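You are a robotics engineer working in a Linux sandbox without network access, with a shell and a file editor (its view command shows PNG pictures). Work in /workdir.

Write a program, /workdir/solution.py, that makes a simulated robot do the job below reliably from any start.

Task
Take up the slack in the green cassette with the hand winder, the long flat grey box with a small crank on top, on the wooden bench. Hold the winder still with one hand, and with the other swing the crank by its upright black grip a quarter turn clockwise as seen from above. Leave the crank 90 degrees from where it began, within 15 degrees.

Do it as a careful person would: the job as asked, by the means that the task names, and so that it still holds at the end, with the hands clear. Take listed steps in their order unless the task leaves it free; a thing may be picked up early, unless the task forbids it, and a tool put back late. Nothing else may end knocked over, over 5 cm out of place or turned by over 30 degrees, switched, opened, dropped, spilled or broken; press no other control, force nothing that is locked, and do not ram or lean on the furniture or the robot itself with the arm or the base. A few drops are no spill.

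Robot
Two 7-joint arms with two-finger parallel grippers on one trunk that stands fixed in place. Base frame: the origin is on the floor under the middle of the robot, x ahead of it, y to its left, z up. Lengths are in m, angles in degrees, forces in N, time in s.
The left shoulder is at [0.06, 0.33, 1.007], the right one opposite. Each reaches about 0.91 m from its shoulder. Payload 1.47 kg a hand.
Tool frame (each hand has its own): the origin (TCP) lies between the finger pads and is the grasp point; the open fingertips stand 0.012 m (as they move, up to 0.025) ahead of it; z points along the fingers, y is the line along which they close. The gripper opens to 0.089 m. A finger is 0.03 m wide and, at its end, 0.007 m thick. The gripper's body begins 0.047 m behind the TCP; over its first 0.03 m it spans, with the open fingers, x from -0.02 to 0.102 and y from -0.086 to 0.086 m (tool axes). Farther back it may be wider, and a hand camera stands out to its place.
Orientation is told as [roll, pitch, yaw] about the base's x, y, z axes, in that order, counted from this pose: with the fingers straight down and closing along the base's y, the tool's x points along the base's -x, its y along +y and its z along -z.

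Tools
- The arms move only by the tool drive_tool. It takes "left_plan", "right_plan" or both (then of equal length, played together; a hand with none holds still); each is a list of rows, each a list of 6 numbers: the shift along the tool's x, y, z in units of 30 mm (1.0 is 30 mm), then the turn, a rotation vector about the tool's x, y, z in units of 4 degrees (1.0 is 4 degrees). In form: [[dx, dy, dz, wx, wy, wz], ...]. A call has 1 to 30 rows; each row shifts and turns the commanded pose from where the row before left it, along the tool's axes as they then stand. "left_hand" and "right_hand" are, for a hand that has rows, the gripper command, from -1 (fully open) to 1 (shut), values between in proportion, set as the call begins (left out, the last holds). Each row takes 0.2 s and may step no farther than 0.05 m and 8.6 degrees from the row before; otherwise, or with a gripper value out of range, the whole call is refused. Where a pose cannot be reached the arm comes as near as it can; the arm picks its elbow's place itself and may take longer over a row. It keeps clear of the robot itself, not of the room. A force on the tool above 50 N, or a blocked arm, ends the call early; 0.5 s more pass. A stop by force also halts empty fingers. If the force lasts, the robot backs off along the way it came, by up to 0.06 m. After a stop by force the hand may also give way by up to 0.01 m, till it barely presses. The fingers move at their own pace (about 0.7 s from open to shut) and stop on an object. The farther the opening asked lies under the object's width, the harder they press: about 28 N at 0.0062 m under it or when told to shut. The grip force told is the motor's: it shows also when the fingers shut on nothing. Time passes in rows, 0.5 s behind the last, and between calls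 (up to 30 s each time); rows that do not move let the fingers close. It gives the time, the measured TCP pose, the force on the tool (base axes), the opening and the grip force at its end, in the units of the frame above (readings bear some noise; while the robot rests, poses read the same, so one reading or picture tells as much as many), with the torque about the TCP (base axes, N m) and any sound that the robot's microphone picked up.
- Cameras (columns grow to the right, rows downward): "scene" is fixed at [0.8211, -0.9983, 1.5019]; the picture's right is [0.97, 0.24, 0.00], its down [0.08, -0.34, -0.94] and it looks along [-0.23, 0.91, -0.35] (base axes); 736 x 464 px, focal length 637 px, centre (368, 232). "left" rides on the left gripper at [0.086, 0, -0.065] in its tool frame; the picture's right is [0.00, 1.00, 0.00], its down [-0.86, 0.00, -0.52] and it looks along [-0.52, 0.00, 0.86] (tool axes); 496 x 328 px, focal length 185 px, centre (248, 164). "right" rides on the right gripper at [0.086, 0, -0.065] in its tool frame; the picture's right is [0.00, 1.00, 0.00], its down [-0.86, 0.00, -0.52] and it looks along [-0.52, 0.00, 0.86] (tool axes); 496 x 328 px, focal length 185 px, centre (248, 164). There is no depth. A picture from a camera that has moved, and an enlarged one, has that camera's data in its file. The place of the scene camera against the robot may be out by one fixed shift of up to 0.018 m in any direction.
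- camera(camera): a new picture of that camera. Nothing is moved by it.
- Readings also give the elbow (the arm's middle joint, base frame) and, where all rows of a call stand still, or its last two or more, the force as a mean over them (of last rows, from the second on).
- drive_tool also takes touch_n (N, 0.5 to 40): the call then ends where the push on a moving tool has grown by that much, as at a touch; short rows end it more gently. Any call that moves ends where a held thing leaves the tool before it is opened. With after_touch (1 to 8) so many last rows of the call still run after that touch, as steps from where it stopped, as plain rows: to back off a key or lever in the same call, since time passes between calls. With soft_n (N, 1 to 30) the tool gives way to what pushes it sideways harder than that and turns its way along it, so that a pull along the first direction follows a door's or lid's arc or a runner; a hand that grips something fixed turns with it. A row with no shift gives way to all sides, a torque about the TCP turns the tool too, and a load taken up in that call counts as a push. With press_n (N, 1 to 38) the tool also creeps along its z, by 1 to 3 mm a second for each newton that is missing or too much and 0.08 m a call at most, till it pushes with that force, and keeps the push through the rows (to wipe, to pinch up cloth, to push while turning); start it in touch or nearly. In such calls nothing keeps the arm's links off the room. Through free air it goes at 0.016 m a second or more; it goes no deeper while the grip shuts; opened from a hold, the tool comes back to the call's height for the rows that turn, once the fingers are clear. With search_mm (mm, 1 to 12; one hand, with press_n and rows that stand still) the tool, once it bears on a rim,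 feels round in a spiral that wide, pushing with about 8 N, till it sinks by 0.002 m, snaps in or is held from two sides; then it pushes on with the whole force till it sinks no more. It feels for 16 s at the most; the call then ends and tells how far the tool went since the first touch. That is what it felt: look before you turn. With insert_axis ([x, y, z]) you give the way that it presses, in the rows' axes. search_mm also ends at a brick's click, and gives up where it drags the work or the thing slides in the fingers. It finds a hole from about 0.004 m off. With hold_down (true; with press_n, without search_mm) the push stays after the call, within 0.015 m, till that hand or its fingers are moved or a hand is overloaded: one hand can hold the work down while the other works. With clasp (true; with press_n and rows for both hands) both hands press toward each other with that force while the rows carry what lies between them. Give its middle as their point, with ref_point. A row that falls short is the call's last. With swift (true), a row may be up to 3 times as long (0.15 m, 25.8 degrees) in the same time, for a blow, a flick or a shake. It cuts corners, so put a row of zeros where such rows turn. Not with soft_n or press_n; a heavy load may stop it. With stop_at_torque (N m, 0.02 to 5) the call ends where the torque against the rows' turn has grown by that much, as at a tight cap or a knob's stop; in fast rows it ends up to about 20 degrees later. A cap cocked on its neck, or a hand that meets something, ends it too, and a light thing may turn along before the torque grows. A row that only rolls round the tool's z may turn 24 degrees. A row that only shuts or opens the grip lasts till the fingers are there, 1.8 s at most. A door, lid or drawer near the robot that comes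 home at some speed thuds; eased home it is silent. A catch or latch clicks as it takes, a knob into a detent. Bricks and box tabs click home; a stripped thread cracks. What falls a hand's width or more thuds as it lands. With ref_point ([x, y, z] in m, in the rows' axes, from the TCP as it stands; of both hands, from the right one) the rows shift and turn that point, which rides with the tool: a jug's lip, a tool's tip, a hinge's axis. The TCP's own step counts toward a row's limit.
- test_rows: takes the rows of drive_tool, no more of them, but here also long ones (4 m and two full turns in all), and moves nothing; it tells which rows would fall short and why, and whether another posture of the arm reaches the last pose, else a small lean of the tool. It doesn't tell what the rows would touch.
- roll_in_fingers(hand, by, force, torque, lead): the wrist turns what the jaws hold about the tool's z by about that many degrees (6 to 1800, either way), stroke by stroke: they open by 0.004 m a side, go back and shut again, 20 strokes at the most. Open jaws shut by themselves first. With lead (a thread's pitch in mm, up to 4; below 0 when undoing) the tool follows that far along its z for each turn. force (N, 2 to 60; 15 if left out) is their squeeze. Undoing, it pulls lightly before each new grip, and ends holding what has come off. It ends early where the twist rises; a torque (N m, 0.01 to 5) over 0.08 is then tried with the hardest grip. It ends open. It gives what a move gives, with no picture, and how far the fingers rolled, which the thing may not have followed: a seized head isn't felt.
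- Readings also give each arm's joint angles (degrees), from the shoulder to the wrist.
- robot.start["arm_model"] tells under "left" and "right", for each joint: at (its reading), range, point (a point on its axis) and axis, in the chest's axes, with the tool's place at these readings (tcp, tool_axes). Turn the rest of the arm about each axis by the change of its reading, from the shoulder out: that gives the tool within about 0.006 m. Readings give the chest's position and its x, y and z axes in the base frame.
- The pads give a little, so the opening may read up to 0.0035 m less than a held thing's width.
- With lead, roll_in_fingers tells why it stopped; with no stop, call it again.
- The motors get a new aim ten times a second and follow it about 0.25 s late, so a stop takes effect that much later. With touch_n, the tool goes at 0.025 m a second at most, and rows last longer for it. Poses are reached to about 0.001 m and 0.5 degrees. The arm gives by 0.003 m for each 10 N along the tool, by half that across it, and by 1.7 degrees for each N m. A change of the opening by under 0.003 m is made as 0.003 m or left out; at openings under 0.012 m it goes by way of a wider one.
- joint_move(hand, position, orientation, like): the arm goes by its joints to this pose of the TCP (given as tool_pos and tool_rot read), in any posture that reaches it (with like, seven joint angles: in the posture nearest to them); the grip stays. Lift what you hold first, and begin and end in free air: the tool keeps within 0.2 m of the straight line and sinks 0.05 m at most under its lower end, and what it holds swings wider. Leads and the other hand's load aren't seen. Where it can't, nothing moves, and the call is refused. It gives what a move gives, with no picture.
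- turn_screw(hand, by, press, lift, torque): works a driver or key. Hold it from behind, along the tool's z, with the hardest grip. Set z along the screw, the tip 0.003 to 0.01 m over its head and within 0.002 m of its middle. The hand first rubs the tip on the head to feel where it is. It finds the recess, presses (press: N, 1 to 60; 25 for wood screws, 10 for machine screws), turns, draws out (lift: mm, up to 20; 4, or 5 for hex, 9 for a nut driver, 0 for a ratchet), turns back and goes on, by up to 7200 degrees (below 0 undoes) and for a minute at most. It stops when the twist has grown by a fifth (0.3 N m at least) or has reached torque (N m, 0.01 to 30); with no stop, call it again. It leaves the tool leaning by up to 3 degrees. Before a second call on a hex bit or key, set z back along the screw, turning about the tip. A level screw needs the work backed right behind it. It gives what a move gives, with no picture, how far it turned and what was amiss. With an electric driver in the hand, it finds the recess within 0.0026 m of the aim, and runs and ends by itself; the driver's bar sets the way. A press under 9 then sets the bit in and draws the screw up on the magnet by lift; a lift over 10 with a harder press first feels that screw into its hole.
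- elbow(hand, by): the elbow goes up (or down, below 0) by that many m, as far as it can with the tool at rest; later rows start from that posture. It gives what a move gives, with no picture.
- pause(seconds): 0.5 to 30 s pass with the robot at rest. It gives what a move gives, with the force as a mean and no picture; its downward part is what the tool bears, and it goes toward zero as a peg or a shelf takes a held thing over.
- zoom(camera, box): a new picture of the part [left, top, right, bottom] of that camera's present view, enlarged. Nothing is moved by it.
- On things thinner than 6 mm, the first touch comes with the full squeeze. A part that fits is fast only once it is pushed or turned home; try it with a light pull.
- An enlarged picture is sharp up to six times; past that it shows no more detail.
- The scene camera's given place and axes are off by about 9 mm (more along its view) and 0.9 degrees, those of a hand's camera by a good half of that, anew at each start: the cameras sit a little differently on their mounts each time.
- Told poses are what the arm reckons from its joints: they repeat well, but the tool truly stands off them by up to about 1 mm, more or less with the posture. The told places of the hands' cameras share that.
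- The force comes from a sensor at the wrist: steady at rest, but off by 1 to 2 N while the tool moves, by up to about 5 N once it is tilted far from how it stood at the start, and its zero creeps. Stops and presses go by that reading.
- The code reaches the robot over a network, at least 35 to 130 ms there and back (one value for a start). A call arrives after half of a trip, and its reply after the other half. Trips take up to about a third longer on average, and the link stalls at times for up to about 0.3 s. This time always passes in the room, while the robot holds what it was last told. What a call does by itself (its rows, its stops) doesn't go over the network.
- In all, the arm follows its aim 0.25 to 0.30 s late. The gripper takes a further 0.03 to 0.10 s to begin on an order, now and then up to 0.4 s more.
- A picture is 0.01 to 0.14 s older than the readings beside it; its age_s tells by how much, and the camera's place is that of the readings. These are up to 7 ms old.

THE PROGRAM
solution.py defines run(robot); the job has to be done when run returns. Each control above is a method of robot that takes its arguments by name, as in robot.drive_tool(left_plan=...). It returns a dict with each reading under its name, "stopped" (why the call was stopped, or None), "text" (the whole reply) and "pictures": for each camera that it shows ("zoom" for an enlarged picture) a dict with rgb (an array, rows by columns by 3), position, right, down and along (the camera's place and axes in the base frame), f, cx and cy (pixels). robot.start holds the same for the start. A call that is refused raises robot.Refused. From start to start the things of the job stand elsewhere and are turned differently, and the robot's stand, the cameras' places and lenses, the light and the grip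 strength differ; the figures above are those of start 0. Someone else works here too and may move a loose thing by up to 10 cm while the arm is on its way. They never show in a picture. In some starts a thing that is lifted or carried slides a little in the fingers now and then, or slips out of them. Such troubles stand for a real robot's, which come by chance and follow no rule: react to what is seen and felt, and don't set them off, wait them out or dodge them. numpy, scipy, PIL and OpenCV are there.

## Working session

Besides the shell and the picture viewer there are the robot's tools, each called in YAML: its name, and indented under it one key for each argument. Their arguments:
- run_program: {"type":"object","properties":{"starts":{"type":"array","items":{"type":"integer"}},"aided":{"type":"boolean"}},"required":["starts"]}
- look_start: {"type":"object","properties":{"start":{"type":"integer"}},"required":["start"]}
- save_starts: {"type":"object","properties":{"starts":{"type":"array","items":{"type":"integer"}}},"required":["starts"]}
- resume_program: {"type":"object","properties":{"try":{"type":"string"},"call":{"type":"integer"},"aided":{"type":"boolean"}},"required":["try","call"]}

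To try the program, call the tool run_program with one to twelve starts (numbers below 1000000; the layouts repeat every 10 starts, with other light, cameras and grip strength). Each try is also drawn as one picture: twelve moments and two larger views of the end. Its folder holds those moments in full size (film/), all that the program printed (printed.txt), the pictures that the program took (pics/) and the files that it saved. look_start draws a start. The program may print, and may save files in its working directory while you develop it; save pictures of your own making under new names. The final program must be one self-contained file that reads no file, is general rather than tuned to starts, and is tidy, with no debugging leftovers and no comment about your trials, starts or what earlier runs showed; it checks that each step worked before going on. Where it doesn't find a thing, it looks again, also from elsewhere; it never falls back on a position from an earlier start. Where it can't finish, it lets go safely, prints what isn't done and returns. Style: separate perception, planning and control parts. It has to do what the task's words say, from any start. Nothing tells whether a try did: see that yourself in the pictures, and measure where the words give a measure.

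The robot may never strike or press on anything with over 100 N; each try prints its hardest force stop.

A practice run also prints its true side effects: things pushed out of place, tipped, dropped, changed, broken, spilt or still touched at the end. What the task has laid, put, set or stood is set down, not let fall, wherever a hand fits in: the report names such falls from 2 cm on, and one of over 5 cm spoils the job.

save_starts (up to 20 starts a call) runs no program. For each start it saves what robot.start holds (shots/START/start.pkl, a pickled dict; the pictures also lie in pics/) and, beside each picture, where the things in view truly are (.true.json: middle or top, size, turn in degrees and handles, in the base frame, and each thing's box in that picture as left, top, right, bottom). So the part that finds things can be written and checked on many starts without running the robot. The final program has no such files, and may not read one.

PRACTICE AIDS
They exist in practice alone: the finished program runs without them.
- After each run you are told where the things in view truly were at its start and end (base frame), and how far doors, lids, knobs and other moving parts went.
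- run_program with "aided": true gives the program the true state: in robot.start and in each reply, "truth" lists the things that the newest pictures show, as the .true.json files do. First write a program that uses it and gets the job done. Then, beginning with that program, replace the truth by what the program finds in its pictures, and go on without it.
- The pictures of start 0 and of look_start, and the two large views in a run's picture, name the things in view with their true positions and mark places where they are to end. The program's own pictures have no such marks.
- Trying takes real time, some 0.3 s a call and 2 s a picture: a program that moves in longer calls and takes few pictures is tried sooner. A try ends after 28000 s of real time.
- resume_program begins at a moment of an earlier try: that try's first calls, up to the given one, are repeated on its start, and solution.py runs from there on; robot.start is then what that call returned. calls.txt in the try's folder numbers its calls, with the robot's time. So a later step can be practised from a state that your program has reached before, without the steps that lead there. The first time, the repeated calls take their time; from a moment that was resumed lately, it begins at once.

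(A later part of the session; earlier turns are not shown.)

run_program:
  starts: [110,111,112,113,114,115,116,117,118,119]

```text
start 110: the program ran to its end; ended at 98 s after 49 calls; force stops 0; side effects: none; picture: runs/022_start110/film.png
truly, at the start (base frame, m): hand winder middle [0.753, 0.121, 0.87], turned -170.0 degrees; winder crank middle [0.653, 0.103, 0.908], turned to 0.0 degrees (shut 0.0, open 360.0)
truly, at the end (base frame, m): hand winder middle [0.753, 0.121, 0.87], turned -170.0 degrees; winder crank middle [0.67, 0.128, 0.908], turned to 88.8 degrees (shut 0.0, open 360.0); old mix cassette middle [0.802, 0.13, 0.891], turned -170.0 degrees; deck play button middle [1.0, 0.202, 0.923], slid to -0.0 (shut 0.0, open 0.003); deck record button middle [1.0, 0.24, 0.923], slid to -0.0 (shut 0.0, open 0.003); deck rewind button middle [1.0, 0.164, 0.923], slid to -0.0 (shut 0.0, open 0.003); deck forward button middle [1.0, 0.126, 0.923], slid to -0.0 (shut 0.0, open 0.003); deck stop button middle [1.0, 0.088, 0.923], slid to -0.0 (shut 0.0, open 0.003); deck power switch middle [1.035, 0.042, 0.926], slid to 0.0 (shut 0.0, open 0.014); cassette deck middle [1.07, 0.13, 0.893], turned -90.0 degrees; master cassette middle [0.73, -0.13, 0.856], turned -88.0 degrees; deck level knob middle [1.078, 0.035, 0.929], turned to 135.0 degrees (shut 0.0, open 270.0); blank cassette middle [0.74, -0.26, 0.856], turned -88.0 degrees
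truly, parts that move: winder crank turns from 0 (shut) to 360 (open) degrees: 0 at the start, -0.6 to 88.8 on the way, 88.8 at the end; deck stop button slides from 0 (shut) to 3 (open) mm: -0 at the start, -0 to -0 on the way, -0 at the end; deck forward button slides from 0 (shut) to 3 (open) mm: -0 at the start, -0 to -0 on the way, -0 at the end; deck rewind button slides from 0 (shut) to 3 (open) mm: -0 at the start, -0 to -0 on the way, -0 at the end; deck play button slides from 0 (shut) to 3 (open) mm: -0 at the start, -0 to -0 on the way, -0 at the end; deck record button slides from 0 (shut) to 3 (open) mm: -0 at the start, -0 to -0 on the way, -0 at the end; tape bench first drawer slides from 0 (shut) to 360 (open) mm: 0 at the start, 0 to 0 on the way, 0 at the end; deck lid turns from 0 (shut) to 100 (open) degrees: -0 at the start, -0 to -0 on the way, -0 at the end
Done: the crank stands 91 degrees clockwise of where it began.

start 111: the program ran to its end; ended at 84 s after 44 calls; force stops 0; side effects: none; picture: runs/022_start111/film.png
truly, at the start (base frame, m): hand winder middle [0.843, 0.122, 0.87], turned -73.0 degrees; winder crank middle [0.872, 0.024, 0.908], turned to -0.0 degrees (shut 0.0, open 360.0)
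truly, at the end (base frame, m): hand winder middle [0.843, 0.122, 0.87], turned -73.0 degrees; winder crank middle [0.845, 0.039, 0.908], turned to 89.6 degrees (shut 0.0, open 360.0); old mix cassette middle [0.829, 0.17, 0.891], turned -73.0 degrees; deck stop button middle [1.0, 0.088, 0.923], slid to -0.0 (shut 0.0, open 0.003); master cassette middle [0.73, -0.13, 0.856], turned -88.0 degrees; deck forward button middle [1.0, 0.126, 0.923], slid to -0.0 (shut 0.0, open 0.003); deck power switch middle [1.035, 0.042, 0.926], slid to 0.0 (shut 0.0, open 0.014); deck rewind button middle [1.0, 0.164, 0.923], slid to -0.0 (shut 0.0, open 0.003); deck play button middle [1.0, 0.202, 0.923], slid to -0.0 (shut 0.0, open 0.003); deck record button middle [1.0, 0.24, 0.923], slid to -0.0 (shut 0.0, open 0.003); duplicator power switch middle [1.022, -0.123, 0.931], slid to 0.0 (shut 0.0, open 0.014); deck level knob middle [1.078, 0.035, 0.929], turned to 135.0 degrees (shut 0.0, open 270.0); cassette deck middle [1.07, 0.13, 0.893], turned -90.0 degrees; blank cassette middle [0.74, -0.26, 0.856], turned -88.0 degrees; deck lid middle [1.105, 0.175, 0.94], turned to -0.0 degrees (shut 0.0, open 100.0); cassette master lid middle [1.119, -0.16, 0.945], turned to -0.0 degrees (shut 0.0, open 100.0)
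truly, parts that move: winder crank turns from 0 (shut) to 360 (open) degrees: -0 at the start, -0.3 to 89.6 on the way, 89.6 at the end; deck stop button slides from 0 (shut) to 3 (open) mm: -0 at the start, -0 to -0 on the way, -0 at the end; deck forward button slides from 0 (shut) to 3 (open) mm: -0 at the start, -0 to -0 on the way, -0 at the end; deck rewind button slides from 0 (shut) to 3 (open) mm: -0 at the start, -0 to -0 on the way, -0 at the end; deck play button slides from 0 (shut) to 3 (open) mm: -0 at the start, -0 to -0 on the way, -0 at the end; deck power switch slides from 0 (shut) to 14 (open) mm: 0 at the start, 0 to 0 on the way, 0 at the end; deck record button slides from 0 (shut) to 3 (open) mm: -0 at the start, -0 to -0 on the way, -0 at the end; deck level knob turns from 0 (shut) to 270 (open) degrees: 135 at the start, 135 to 135 on the way, 135 at the end
Done: the crank stands 90 degrees clockwise of where it began.

start 112: the program ran to its end; ended at 87 s after 44 calls; force stops 0; side effects: none; picture: runs/022_start112/film.png
truly, at the start (base frame, m): hand winder middle [0.717, 0.089, 0.87], turned -97.0 degrees; winder crank middle [0.705, -0.012, 0.908], turned to 0.0 degrees (shut 0.0, open 360.0)
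truly, at the end (base frame, m): hand winder middle [0.717, 0.089, 0.87], turned -97.0 degrees; winder crank middle [0.685, 0.012, 0.908], turned to 88.4 degrees (shut 0.0, open 360.0); old mix cassette middle [0.723, 0.139, 0.891], turned -97.0 degrees; master cassette middle [0.73, -0.13, 0.856], turned -88.0 degrees; blank cassette middle [0.74, -0.26, 0.856], turned -88.0 degrees; cassette deck middle [1.07, 0.13, 0.893], turned -90.0 degrees; tape bench first drawer middle [0.826, -0.025, 0.728], slid to 0.0 (shut 0.0, open 0.36); duplicator power switch middle [1.022, -0.123, 0.931], slid to 0.0 (shut 0.0, open 0.014)
truly, parts that move: winder crank turns from 0 (shut) to 360 (open) degrees: 0 at the start, 0 to 88.4 on the way, 88.4 at the end; deck stop button slides from 0 (shut) to 3 (open) mm: -0 at the start, -0 to -0 on the way, -0 at the end; deck forward button slides from 0 (shut) to 3 (open) mm: -0 at the start, -0 to -0 on the way, -0 at the end; deck rewind button slides from 0 (shut) to 3 (open) mm: -0 at the start, -0 to -0 on the way, -0 at the end; tape bench first drawer slides from 0 (shut) to 360 (open) mm: 0 at the start, 0 to 0 on the way, 0 at the end; deck lid turns from 0 (shut) to 100 (open) degrees: -0 at the start, -0 to -0 on the way, -0 at the end; deck power switch slides from 0 (shut) to 14 (open) mm: 0 at the start, 0 to 0 on the way, 0 at the end; deck level knob turns from 0 (shut) to 270 (open) degrees: 135 at the start, 135 to 135 on the way, 135 at the end
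Done: the crank stands 90 degrees clockwise of where it began.

start 113: the program ran to its end; ended at 81 s after 43 calls; force stops 0; side effects: none; picture: runs/022_start113/film.png
truly, at the start (base frame, m): hand winder middle [0.782, 0.237, 0.87], turned -97.0 degrees; winder crank middle [0.769, 0.136, 0.908], turned to 0.0 degrees (shut 0.0, open 360.0)
truly, at the end (base frame, m): hand winder middle [0.782, 0.237, 0.87], turned -97.0 degrees; winder crank middle [0.75, 0.16, 0.908], turned to 88.9 degrees (shut 0.0, open 360.0); old mix cassette middle [0.788, 0.287, 0.891], turned -97.0 degrees; deck record button middle [1.0, 0.29, 0.923], slid to -0.0 (shut 0.0, open 0.003); deck play button middle [1.0, 0.252, 0.923], slid to -0.0 (shut 0.0, open 0.003); deck rewind button middle [1.0, 0.214, 0.923], slid to -0.0 (shut 0.0, open 0.003); deck forward button middle [1.0, 0.176, 0.923], slid to -0.0 (shut 0.0, open 0.003); deck stop button middle [1.0, 0.138, 0.923], slid to -0.0 (shut 0.0, open 0.003); master cassette middle [0.73, -0.08, 0.856], turned -88.0 degrees; deck power switch middle [1.035, 0.092, 0.926], slid to 0.0 (shut 0.0, open 0.014); deck lid middle [1.105, 0.225, 0.94], turned to -0.0 degrees (shut 0.0, open 100.0); cassette deck middle [1.07, 0.18, 0.893], turned -90.0 degrees; deck level knob middle [1.078, 0.085, 0.929], turned to 135.0 degrees (shut 0.0, open 270.0); tape bench first drawer middle [0.826, 0.025, 0.728], slid to 0.0 (shut 0.0, open 0.36); blank cassette middle [0.74, -0.21, 0.856], turned -88.0 degrees
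truly, parts that move: winder crank turns from 0 (shut) to 360 (open) degrees: 0 at the start, -0.1 to 89 on the way, 88.9 at the end; deck forward button slides from 0 (shut) to 3 (open) mm: -0 at the start, -0 to -0 on the way, -0 at the end; deck rewind button slides from 0 (shut) to 3 (open) mm: -0 at the start, -0 to -0 on the way, -0 at the end; deck stop button slides from 0 (shut) to 3 (open) mm: -0 at the start, -0 to -0 on the way, -0 at the end; deck play button slides from 0 (shut) to 3 (open) mm: -0 at the start, -0 to -0 on the way, -0 at the end; deck record button slides from 0 (shut) to 3 (open) mm: -0 at the start, -0 to -0 on the way, -0 at the end; tape bench first drawer slides from 0 (shut) to 360 (open) mm: 0 at the start, 0 to 0 on the way, 0 at the end; deck lid turns from 0 (shut) to 100 (open) degrees: -0 at the start, -0 to -0 on the way, -0 at the end
Done: the crank stands 91 degrees clockwise of where it began.

start 114: the program ran to its end; ended at 84 s after 44 calls; force stops 0; side effects: none; picture: runs/022_start114/film.png
truly, at the start (base frame, m): hand winder middle [0.612, -0.368, 0.87], turned -148.0 degrees; winder crank middle [0.525, -0.422, 0.908], turned to -0.0 degrees (shut 0.0, open 360.0); master cassette middle [0.389, -0.573, 0.856], turned -133.0 degrees; blank cassette middle [0.304, -0.672, 0.856], turned -133.0 degrees
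truly, at the end (base frame, m): hand winder middle [0.612, -0.368, 0.87], turned -148.0 degrees; winder crank middle [0.531, -0.391, 0.908], turned to 88.1 degrees (shut 0.0, open 360.0); old mix cassette middle [0.654, -0.341, 0.891], turned -148.0 degrees; master cassette middle [0.389, -0.573, 0.856], turned -133.0 degrees; deck play button middle [0.815, -0.529, 0.923], slid to -0.0 (shut 0.0, open 0.003); deck record button middle [0.842, -0.502, 0.923], slid to -0.0 (shut 0.0, open 0.003); deck rewind button middle [0.788, -0.555, 0.923], slid to -0.0 (shut 0.0, open 0.003); deck stop button middle [0.734, -0.609, 0.923], slid to -0.0 (shut 0.0, open 0.003); deck forward button middle [0.761, -0.582, 0.923], slid to -0.0 (shut 0.0, open 0.003); tape bench first drawer middle [0.531, -0.566, 0.728], slid to 0.0 (shut 0.0, open 0.36); blank cassette middle [0.304, -0.672, 0.856], turned -133.0 degrees; deck power switch middle [0.726, -0.667, 0.926], slid to 0.0 (shut 0.0, open 0.014); duplicator power switch middle [0.601, -0.774, 0.931], slid to 0.0 (shut 0.0, open 0.014); deck level knob middle [0.752, -0.702, 0.929], turned to 135.0 degrees (shut 0.0, open 270.0); cassette deck middle [0.813, -0.629, 0.893], turned -135.0 degrees; deck lid middle [0.87, -0.622, 0.94], turned to -0.0 degrees (shut 0.0, open 100.0)
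truly, parts that move: winder crank turns from 0 (shut) to 360 (open) degrees: -0 at the start, -0.5 to 88.1 on the way, 88.1 at the end; deck stop button slides from 0 (shut) to 3 (open) mm: -0 at the start, -0 to -0 on the way, -0 at the end; deck forward button slides from 0 (shut) to 3 (open) mm: -0 at the start, -0 to -0 on the way, -0 at the end; deck power switch slides from 0 (shut) to 14 (open) mm: 0 at the start, 0 to 0 on the way, 0 at the end; duplicator power switch slides from 0 (shut) to 14 (open) mm: 0 at the start, 0 to 0 on the way, 0 at the end; deck rewind button slides from 0 (shut) to 3 (open) mm: -0 at the start, -0 to -0 on the way, -0 at the end; deck play button slides from 0 (shut) to 3 (open) mm: -0 at the start, -0 to -0 on the way, -0 at the end; tape bench first drawer slides from 0 (shut) to 360 (open) mm: 0 at the start, 0 to 0 on the way, 0 at the end
Done: the crank stands 90 degrees clockwise of where it began.

start 115: the program ran to its end; ended at 91 s after 47 calls; force stops 0; side effects: none; picture: runs/022_start115/film.png
truly, at the start (base frame, m): hand winder middle [0.855, -0.016, 0.87], turned -94.0 degrees; winder crank middle [0.847, -0.118, 0.908], turned to 0.0 degrees (shut 0.0, open 360.0)
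truly, at the end (base frame, m): hand winder middle [0.855, -0.016, 0.87], turned -94.0 degrees; winder crank middle [0.827, -0.095, 0.908], turned to 87.6 degrees (shut 0.0, open 360.0); old mix cassette middle [0.859, 0.034, 0.891], turned -94.0 degrees; master cassette middle [0.73, -0.13, 0.856], turned -88.0 degrees; deck stop button middle [1.0, 0.088, 0.923], slid to -0.0 (shut 0.0, open 0.003); blank cassette middle [0.74, -0.26, 0.856], turned -88.0 degrees; deck forward button middle [1.0, 0.126, 0.923], slid to -0.0 (shut 0.0, open 0.003); duplicator power switch middle [1.022, -0.123, 0.931], slid to 0.0 (shut 0.0, open 0.014); deck rewind button middle [1.0, 0.164, 0.923], slid to -0.0 (shut 0.0, open 0.003); deck power switch middle [1.035, 0.042, 0.926], slid to 0.0 (shut 0.0, open 0.014); deck play button middle [1.0, 0.202, 0.923], slid to -0.0 (shut 0.0, open 0.003); tape bench first drawer middle [0.826, -0.025, 0.728], slid to 0.0 (shut 0.0, open 0.36); deck record button middle [1.0, 0.24, 0.923], slid to -0.0 (shut 0.0, open 0.003); deck level knob middle [1.078, 0.035, 0.929], turned to 135.0 degrees (shut 0.0, open 270.0); cassette deck middle [1.07, 0.13, 0.893], turned -90.0 degrees; cassette master lid middle [1.119, -0.16, 0.945], turned to -0.0 degrees (shut 0.0, open 100.0)
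truly, parts that move: winder crank turns from 0 (shut) to 360 (open) degrees: 0 at the start, -0.4 to 87.7 on the way, 87.6 at the end; deck stop button slides from 0 (shut) to 3 (open) mm: -0 at the start, -0 to -0 on the way, -0 at the end; duplicator power switch slides from 0 (shut) to 14 (open) mm: 0 at the start, 0 to 0 on the way, 0 at the end; deck forward button slides from 0 (shut) to 3 (open) mm: -0 at the start, -0 to -0 on the way, -0 at the end; deck power switch slides from 0 (shut) to 14 (open) mm: 0 at the start, 0 to 0 on the way, 0 at the end; deck rewind button slides from 0 (shut) to 3 (open) mm: -0 at the start, -0 to -0 on the way, -0 at the end; deck level knob turns from 0 (shut) to 270 (open) degrees: 135 at the start, 135 to 135 on the way, 135 at the end; deck play button slides from 0 (shut) to 3 (open) mm: -0 at the start, -0 to -0 on the way, -0 at the end
Done: the crank stands 90 degrees clockwise of where it began.

start 116: the program ran to its end; ended at 93 s after 45 calls; force stops 0; side effects: none; picture: runs/022_start116/film.png
truly, at the start (base frame, m): hand winder middle [0.811, -0.058, 0.87], turned -158.0 degrees; winder crank middle [0.716, -0.096, 0.908], turned to -0.0 degrees (shut 0.0, open 360.0); blank cassette middle [0.481, -0.353, 0.856], turned -133.0 degrees
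truly, at the end (base frame, m): hand winder middle [0.811, -0.058, 0.87], turned -158.0 degrees; winder crank middle [0.728, -0.068, 0.908], turned to 88.2 degrees (shut 0.0, open 360.0); old mix cassette middle [0.857, -0.04, 0.891], turned -158.0 degrees; master cassette middle [0.566, -0.254, 0.856], turned -133.0 degrees; deck record button middle [1.018, -0.183, 0.923], slid to -0.0 (shut 0.0, open 0.003); deck play button middle [0.991, -0.21, 0.923], slid to -0.0 (shut 0.0, open 0.003); deck rewind button middle [0.965, -0.237, 0.923], slid to -0.0 (shut 0.0, open 0.003); deck stop button middle [0.911, -0.291, 0.923], slid to -0.0 (shut 0.0, open 0.003); deck forward button middle [0.938, -0.264, 0.923], slid to -0.0 (shut 0.0, open 0.003); tape bench first drawer middle [0.708, -0.248, 0.728], slid to 0.0 (shut 0.0, open 0.36); deck power switch middle [0.903, -0.348, 0.926], slid to 0.0 (shut 0.0, open 0.014); deck level knob middle [0.929, -0.384, 0.929], turned to 135.0 degrees (shut 0.0, open 270.0); duplicator power switch middle [0.777, -0.456, 0.931], slid to 0.0 (shut 0.0, open 0.014); cassette deck middle [0.99, -0.311, 0.893], turned -135.0 degrees; deck lid middle [1.047, -0.304, 0.94], turned to -0.0 degrees (shut 0.0, open 100.0)
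truly, parts that move: winder crank turns from 0 (shut) to 360 (open) degrees: -0 at the start, -0 to 88.2 on the way, 88.2 at the end; deck stop button slides from 0 (shut) to 3 (open) mm: -0 at the start, -0 to -0 on the way, -0 at the end; deck forward button slides from 0 (shut) to 3 (open) mm: -0 at the start, -0 to -0 on the way, -0 at the end; deck rewind button slides from 0 (shut) to 3 (open) mm: -0 at the start, -0 to -0 on the way, -0 at the end; deck play button slides from 0 (shut) to 3 (open) mm: -0 at the start, -0 to -0 on the way, -0 at the end; deck record button slides from 0 (shut) to 3 (open) mm: -0 at the start, -0 to -0 on the way, -0 at the end; deck power switch slides from 0 (shut) to 14 (open) mm: 0 at the start, 0 to 0 on the way, 0 at the end; deck level knob turns from 0 (shut) to 270 (open) degrees: 135 at the start, 135 to 135 on the way, 135 at the end
Done: the crank stands 91 degrees clockwise of where it began.

start 117: the program ran to its end; ended at 86 s after 43 calls; force stops 0; side effects: none; picture: runs/022_start117/film.png
truly, at the start (base frame, m): hand winder middle [0.697, 0.157, 0.87], turned -85.0 degrees; winder crank middle [0.706, 0.055, 0.908], turned to -0.0 degrees (shut 0.0, open 360.0)
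truly, at the end (base frame, m): hand winder middle [0.698, 0.157, 0.87], turned -84.0 degrees; winder crank middle [0.684, 0.074, 0.908], turned to 88.8 degrees (shut 0.0, open 360.0); old mix cassette middle [0.693, 0.206, 0.891], turned -84.0 degrees; master cassette middle [0.68, -0.08, 0.856], turned -88.0 degrees; deck rewind button middle [0.95, 0.214, 0.923], slid to -0.0 (shut 0.0, open 0.003); deck forward button middle [0.95, 0.176, 0.923], slid to -0.0 (shut 0.0, open 0.003); deck play button middle [0.95, 0.252, 0.923], slid to -0.0 (shut 0.0, open 0.003); deck stop button middle [0.95, 0.138, 0.923], slid to -0.0 (shut 0.0, open 0.003); deck record button middle [0.95, 0.29, 0.923], slid to -0.0 (shut 0.0, open 0.003); cassette deck middle [1.02, 0.18, 0.893], turned -90.0 degrees; blank cassette middle [0.69, -0.21, 0.856], turned -88.0 degrees; tape bench first drawer middle [0.776, 0.025, 0.728], slid to 0.0 (shut 0.0, open 0.36); duplicator power switch middle [0.972, -0.073, 0.931], slid to 0.0 (shut 0.0, open 0.014)
truly, parts that move: winder crank turns from 0 (shut) to 360 (open) degrees: -0 at the start, -0 to 89.1 on the way, 88.8 at the end; deck stop button slides from 0 (shut) to 3 (open) mm: -0 at the start, -0 to -0 on the way, -0 at the end; deck forward button slides from 0 (shut) to 3 (open) mm: -0 at the start, -0 to -0 on the way, -0 at the end; deck rewind button slides from 0 (shut) to 3 (open) mm: -0 at the start, -0 to -0 on the way, -0 at the end; deck play button slides from 0 (shut) to 3 (open) mm: -0 at the start, -0 to -0 on the way, -0 at the end; deck record button slides from 0 (shut) to 3 (open) mm: -0 at the start, -0 to -0 on the way, -0 at the end; tape bench first drawer slides from 0 (shut) to 360 (open) mm: 0 at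 the start, 0 to 0 on the way, 0 at the end; deck level knob turns from 0 (shut) to 270 (open) degrees: 135 at the start, 135 to 135 on the way, 135 at the end
Done: the crank stands 89 degrees clockwise of where it began.

start 118: the program ran to its end; ended at 86 s after 43 calls; force stops 0; side effects: none; picture: runs/022_start118/film.png
truly, at the start (base frame, m): hand winder middle [0.79, 0.241, 0.87], turned -99.0 degrees; winder crank middle [0.774, 0.14, 0.908], turned to 0.0 degrees (shut 0.0, open 360.0)
truly, at the end (base frame, m): hand winder middle [0.79, 0.241, 0.87], turned -99.0 degrees; winder crank middle [0.756, 0.165, 0.908], turned to 90.0 degrees (shut 0.0, open 360.0); old mix cassette middle [0.798, 0.29, 0.891], turned -99.0 degrees; deck record button middle [1.0, 0.29, 0.923], slid to -0.0 (shut 0.0, open 0.003); deck play button middle [1.0, 0.252, 0.923], slid to -0.0 (shut 0.0, open 0.003); deck rewind button middle [1.0, 0.214, 0.923], slid to -0.0 (shut 0.0, open 0.003); deck forward button middle [1.0, 0.176, 0.923], slid to -0.0 (shut 0.0, open 0.003); deck stop button middle [1.0, 0.138, 0.923], slid to -0.0 (shut 0.0, open 0.003); master cassette middle [0.73, -0.08, 0.856], turned -88.0 degrees; deck lid middle [1.105, 0.225, 0.94], turned to -0.0 degrees (shut 0.0, open 100.0); deck power switch middle [1.035, 0.092, 0.926], slid to 0.0 (shut 0.0, open 0.014); cassette deck middle [1.07, 0.18, 0.893], turned -90.0 degrees; deck level knob middle [1.078, 0.085, 0.929], turned to 135.0 degrees (shut 0.0, open 270.0); tape bench first drawer middle [0.826, 0.025, 0.728], slid to 0.0 (shut 0.0, open 0.36); blank cassette middle [0.74, -0.21, 0.856], turned -88.0 degrees
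truly, parts that move: winder crank turns from 0 (shut) to 360 (open) degrees: 0 at the start, -0.1 to 90 on the way, 90 at the end; deck rewind button slides from 0 (shut) to 3 (open) mm: -0 at the start, -0 to -0 on the way, -0 at the end; deck stop button slides from 0 (shut) to 3 (open) mm: -0 at the start, -0 to -0 on the way, -0 at the end; deck record button slides from 0 (shut) to 3 (open) mm: -0 at the start, -0 to -0 on the way, -0 at the end; tape bench first drawer slides from 0 (shut) to 360 (open) mm: 0 at the start, 0 to 0 on the way, 0 at the end; deck lid turns from 0 (shut) to 100 (open) degrees: -0 at the start, -0 to -0 on the way, -0 at the end; deck forward button slides from 0 (shut) to 3 (open) mm: -0 at the start, -0 to -0 on the way, -0 at the end; deck play button slides from 0 (shut) to 3 (open) mm: -0 at the start, -0 to -0 on the way, -0 at the end
Done: the crank stands 92 degrees clockwise of where it began.

start 119: the program ran to its end; ended at 86 s after 44 calls; force stops 0; side effects: none; picture: runs/022_start119/film.png
truly, at the start (base frame, m): hand winder middle [0.787, 0.171, 0.87], turned -75.0 degrees; winder crank middle [0.814, 0.073, 0.908], turned to -0.0 degrees (shut 0.0, open 360.0)
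truly, at the end (base frame, m): hand winder middle [0.787, 0.171, 0.87], turned -75.0 degrees; winder crank middle [0.787, 0.088, 0.908], turned to 90.8 degrees (shut 0.0, open 360.0); old mix cassette middle [0.774, 0.219, 0.891], turned -75.0 degrees; deck record button middle [1.0, 0.24, 0.923], slid to -0.0 (shut 0.0, open 0.003); deck play button middle [1.0, 0.202, 0.923], slid to -0.0 (shut 0.0, open 0.003); deck rewind button middle [1.0, 0.164, 0.923], slid to -0.0 (shut 0.0, open 0.003); deck forward button middle [1.0, 0.126, 0.923], slid to -0.0 (shut 0.0, open 0.003); deck stop button middle [1.0, 0.088, 0.923], slid to -0.0 (shut 0.0, open 0.003); master cassette middle [0.73, -0.13, 0.856], turned -88.0 degrees; deck power switch middle [1.035, 0.042, 0.926], slid to 0.0 (shut 0.0, open 0.014); deck lid middle [1.105, 0.175, 0.94], turned to -0.0 degrees (shut 0.0, open 100.0); cassette deck middle [1.07, 0.13, 0.893], turned -90.0 degrees; tape bench first drawer middle [0.826, -0.025, 0.728], slid to 0.0 (shut 0.0, open 0.36); deck level knob middle [1.078, 0.035, 0.929], turned to 135.0 degrees (shut 0.0, open 270.0); duplicator power switch middle [1.022, -0.123, 0.931], slid to 0.0 (shut 0.0, open 0.014); blank cassette middle [0.74, -0.26, 0.856], turned -88.0 degrees
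truly, parts that move: winder crank turns from 0 (shut) to 360 (open) degrees: -0 at the start, -0 to 90.9 on the way, 90.8 at the end; deck forward button slides from 0 (shut) to 3 (open) mm: -0 at the start, -0 to -0 on the way, -0 at the end; deck rewind button slides from 0 (shut) to 3 (open) mm: -0 at the start, -0 to -0 on the way, -0 at the end; deck stop button slides from 0 (shut) to 3 (open) mm: -0 at the start, -0 to -0 on the way, -0 at the end; deck play button slides from 0 (shut) to 3 (open) mm: -0 at the start, -0 to -0 on the way, -0 at the end; deck record button slides from 0 (shut) to 3 (open) mm: -0 at the start, -0 to -0 on the way, -0 at the end; tape bench first drawer slides from 0 (shut) to 360 (open) mm: 0 at the start, 0 to 0 on the way, 0 at the end; deck lid turns from 0 (shut) to 100 (open) degrees: -0 at the start, -0 to -0 on the way, -0 at the end
Done: the crank stands 91 degrees clockwise of where it began.
```

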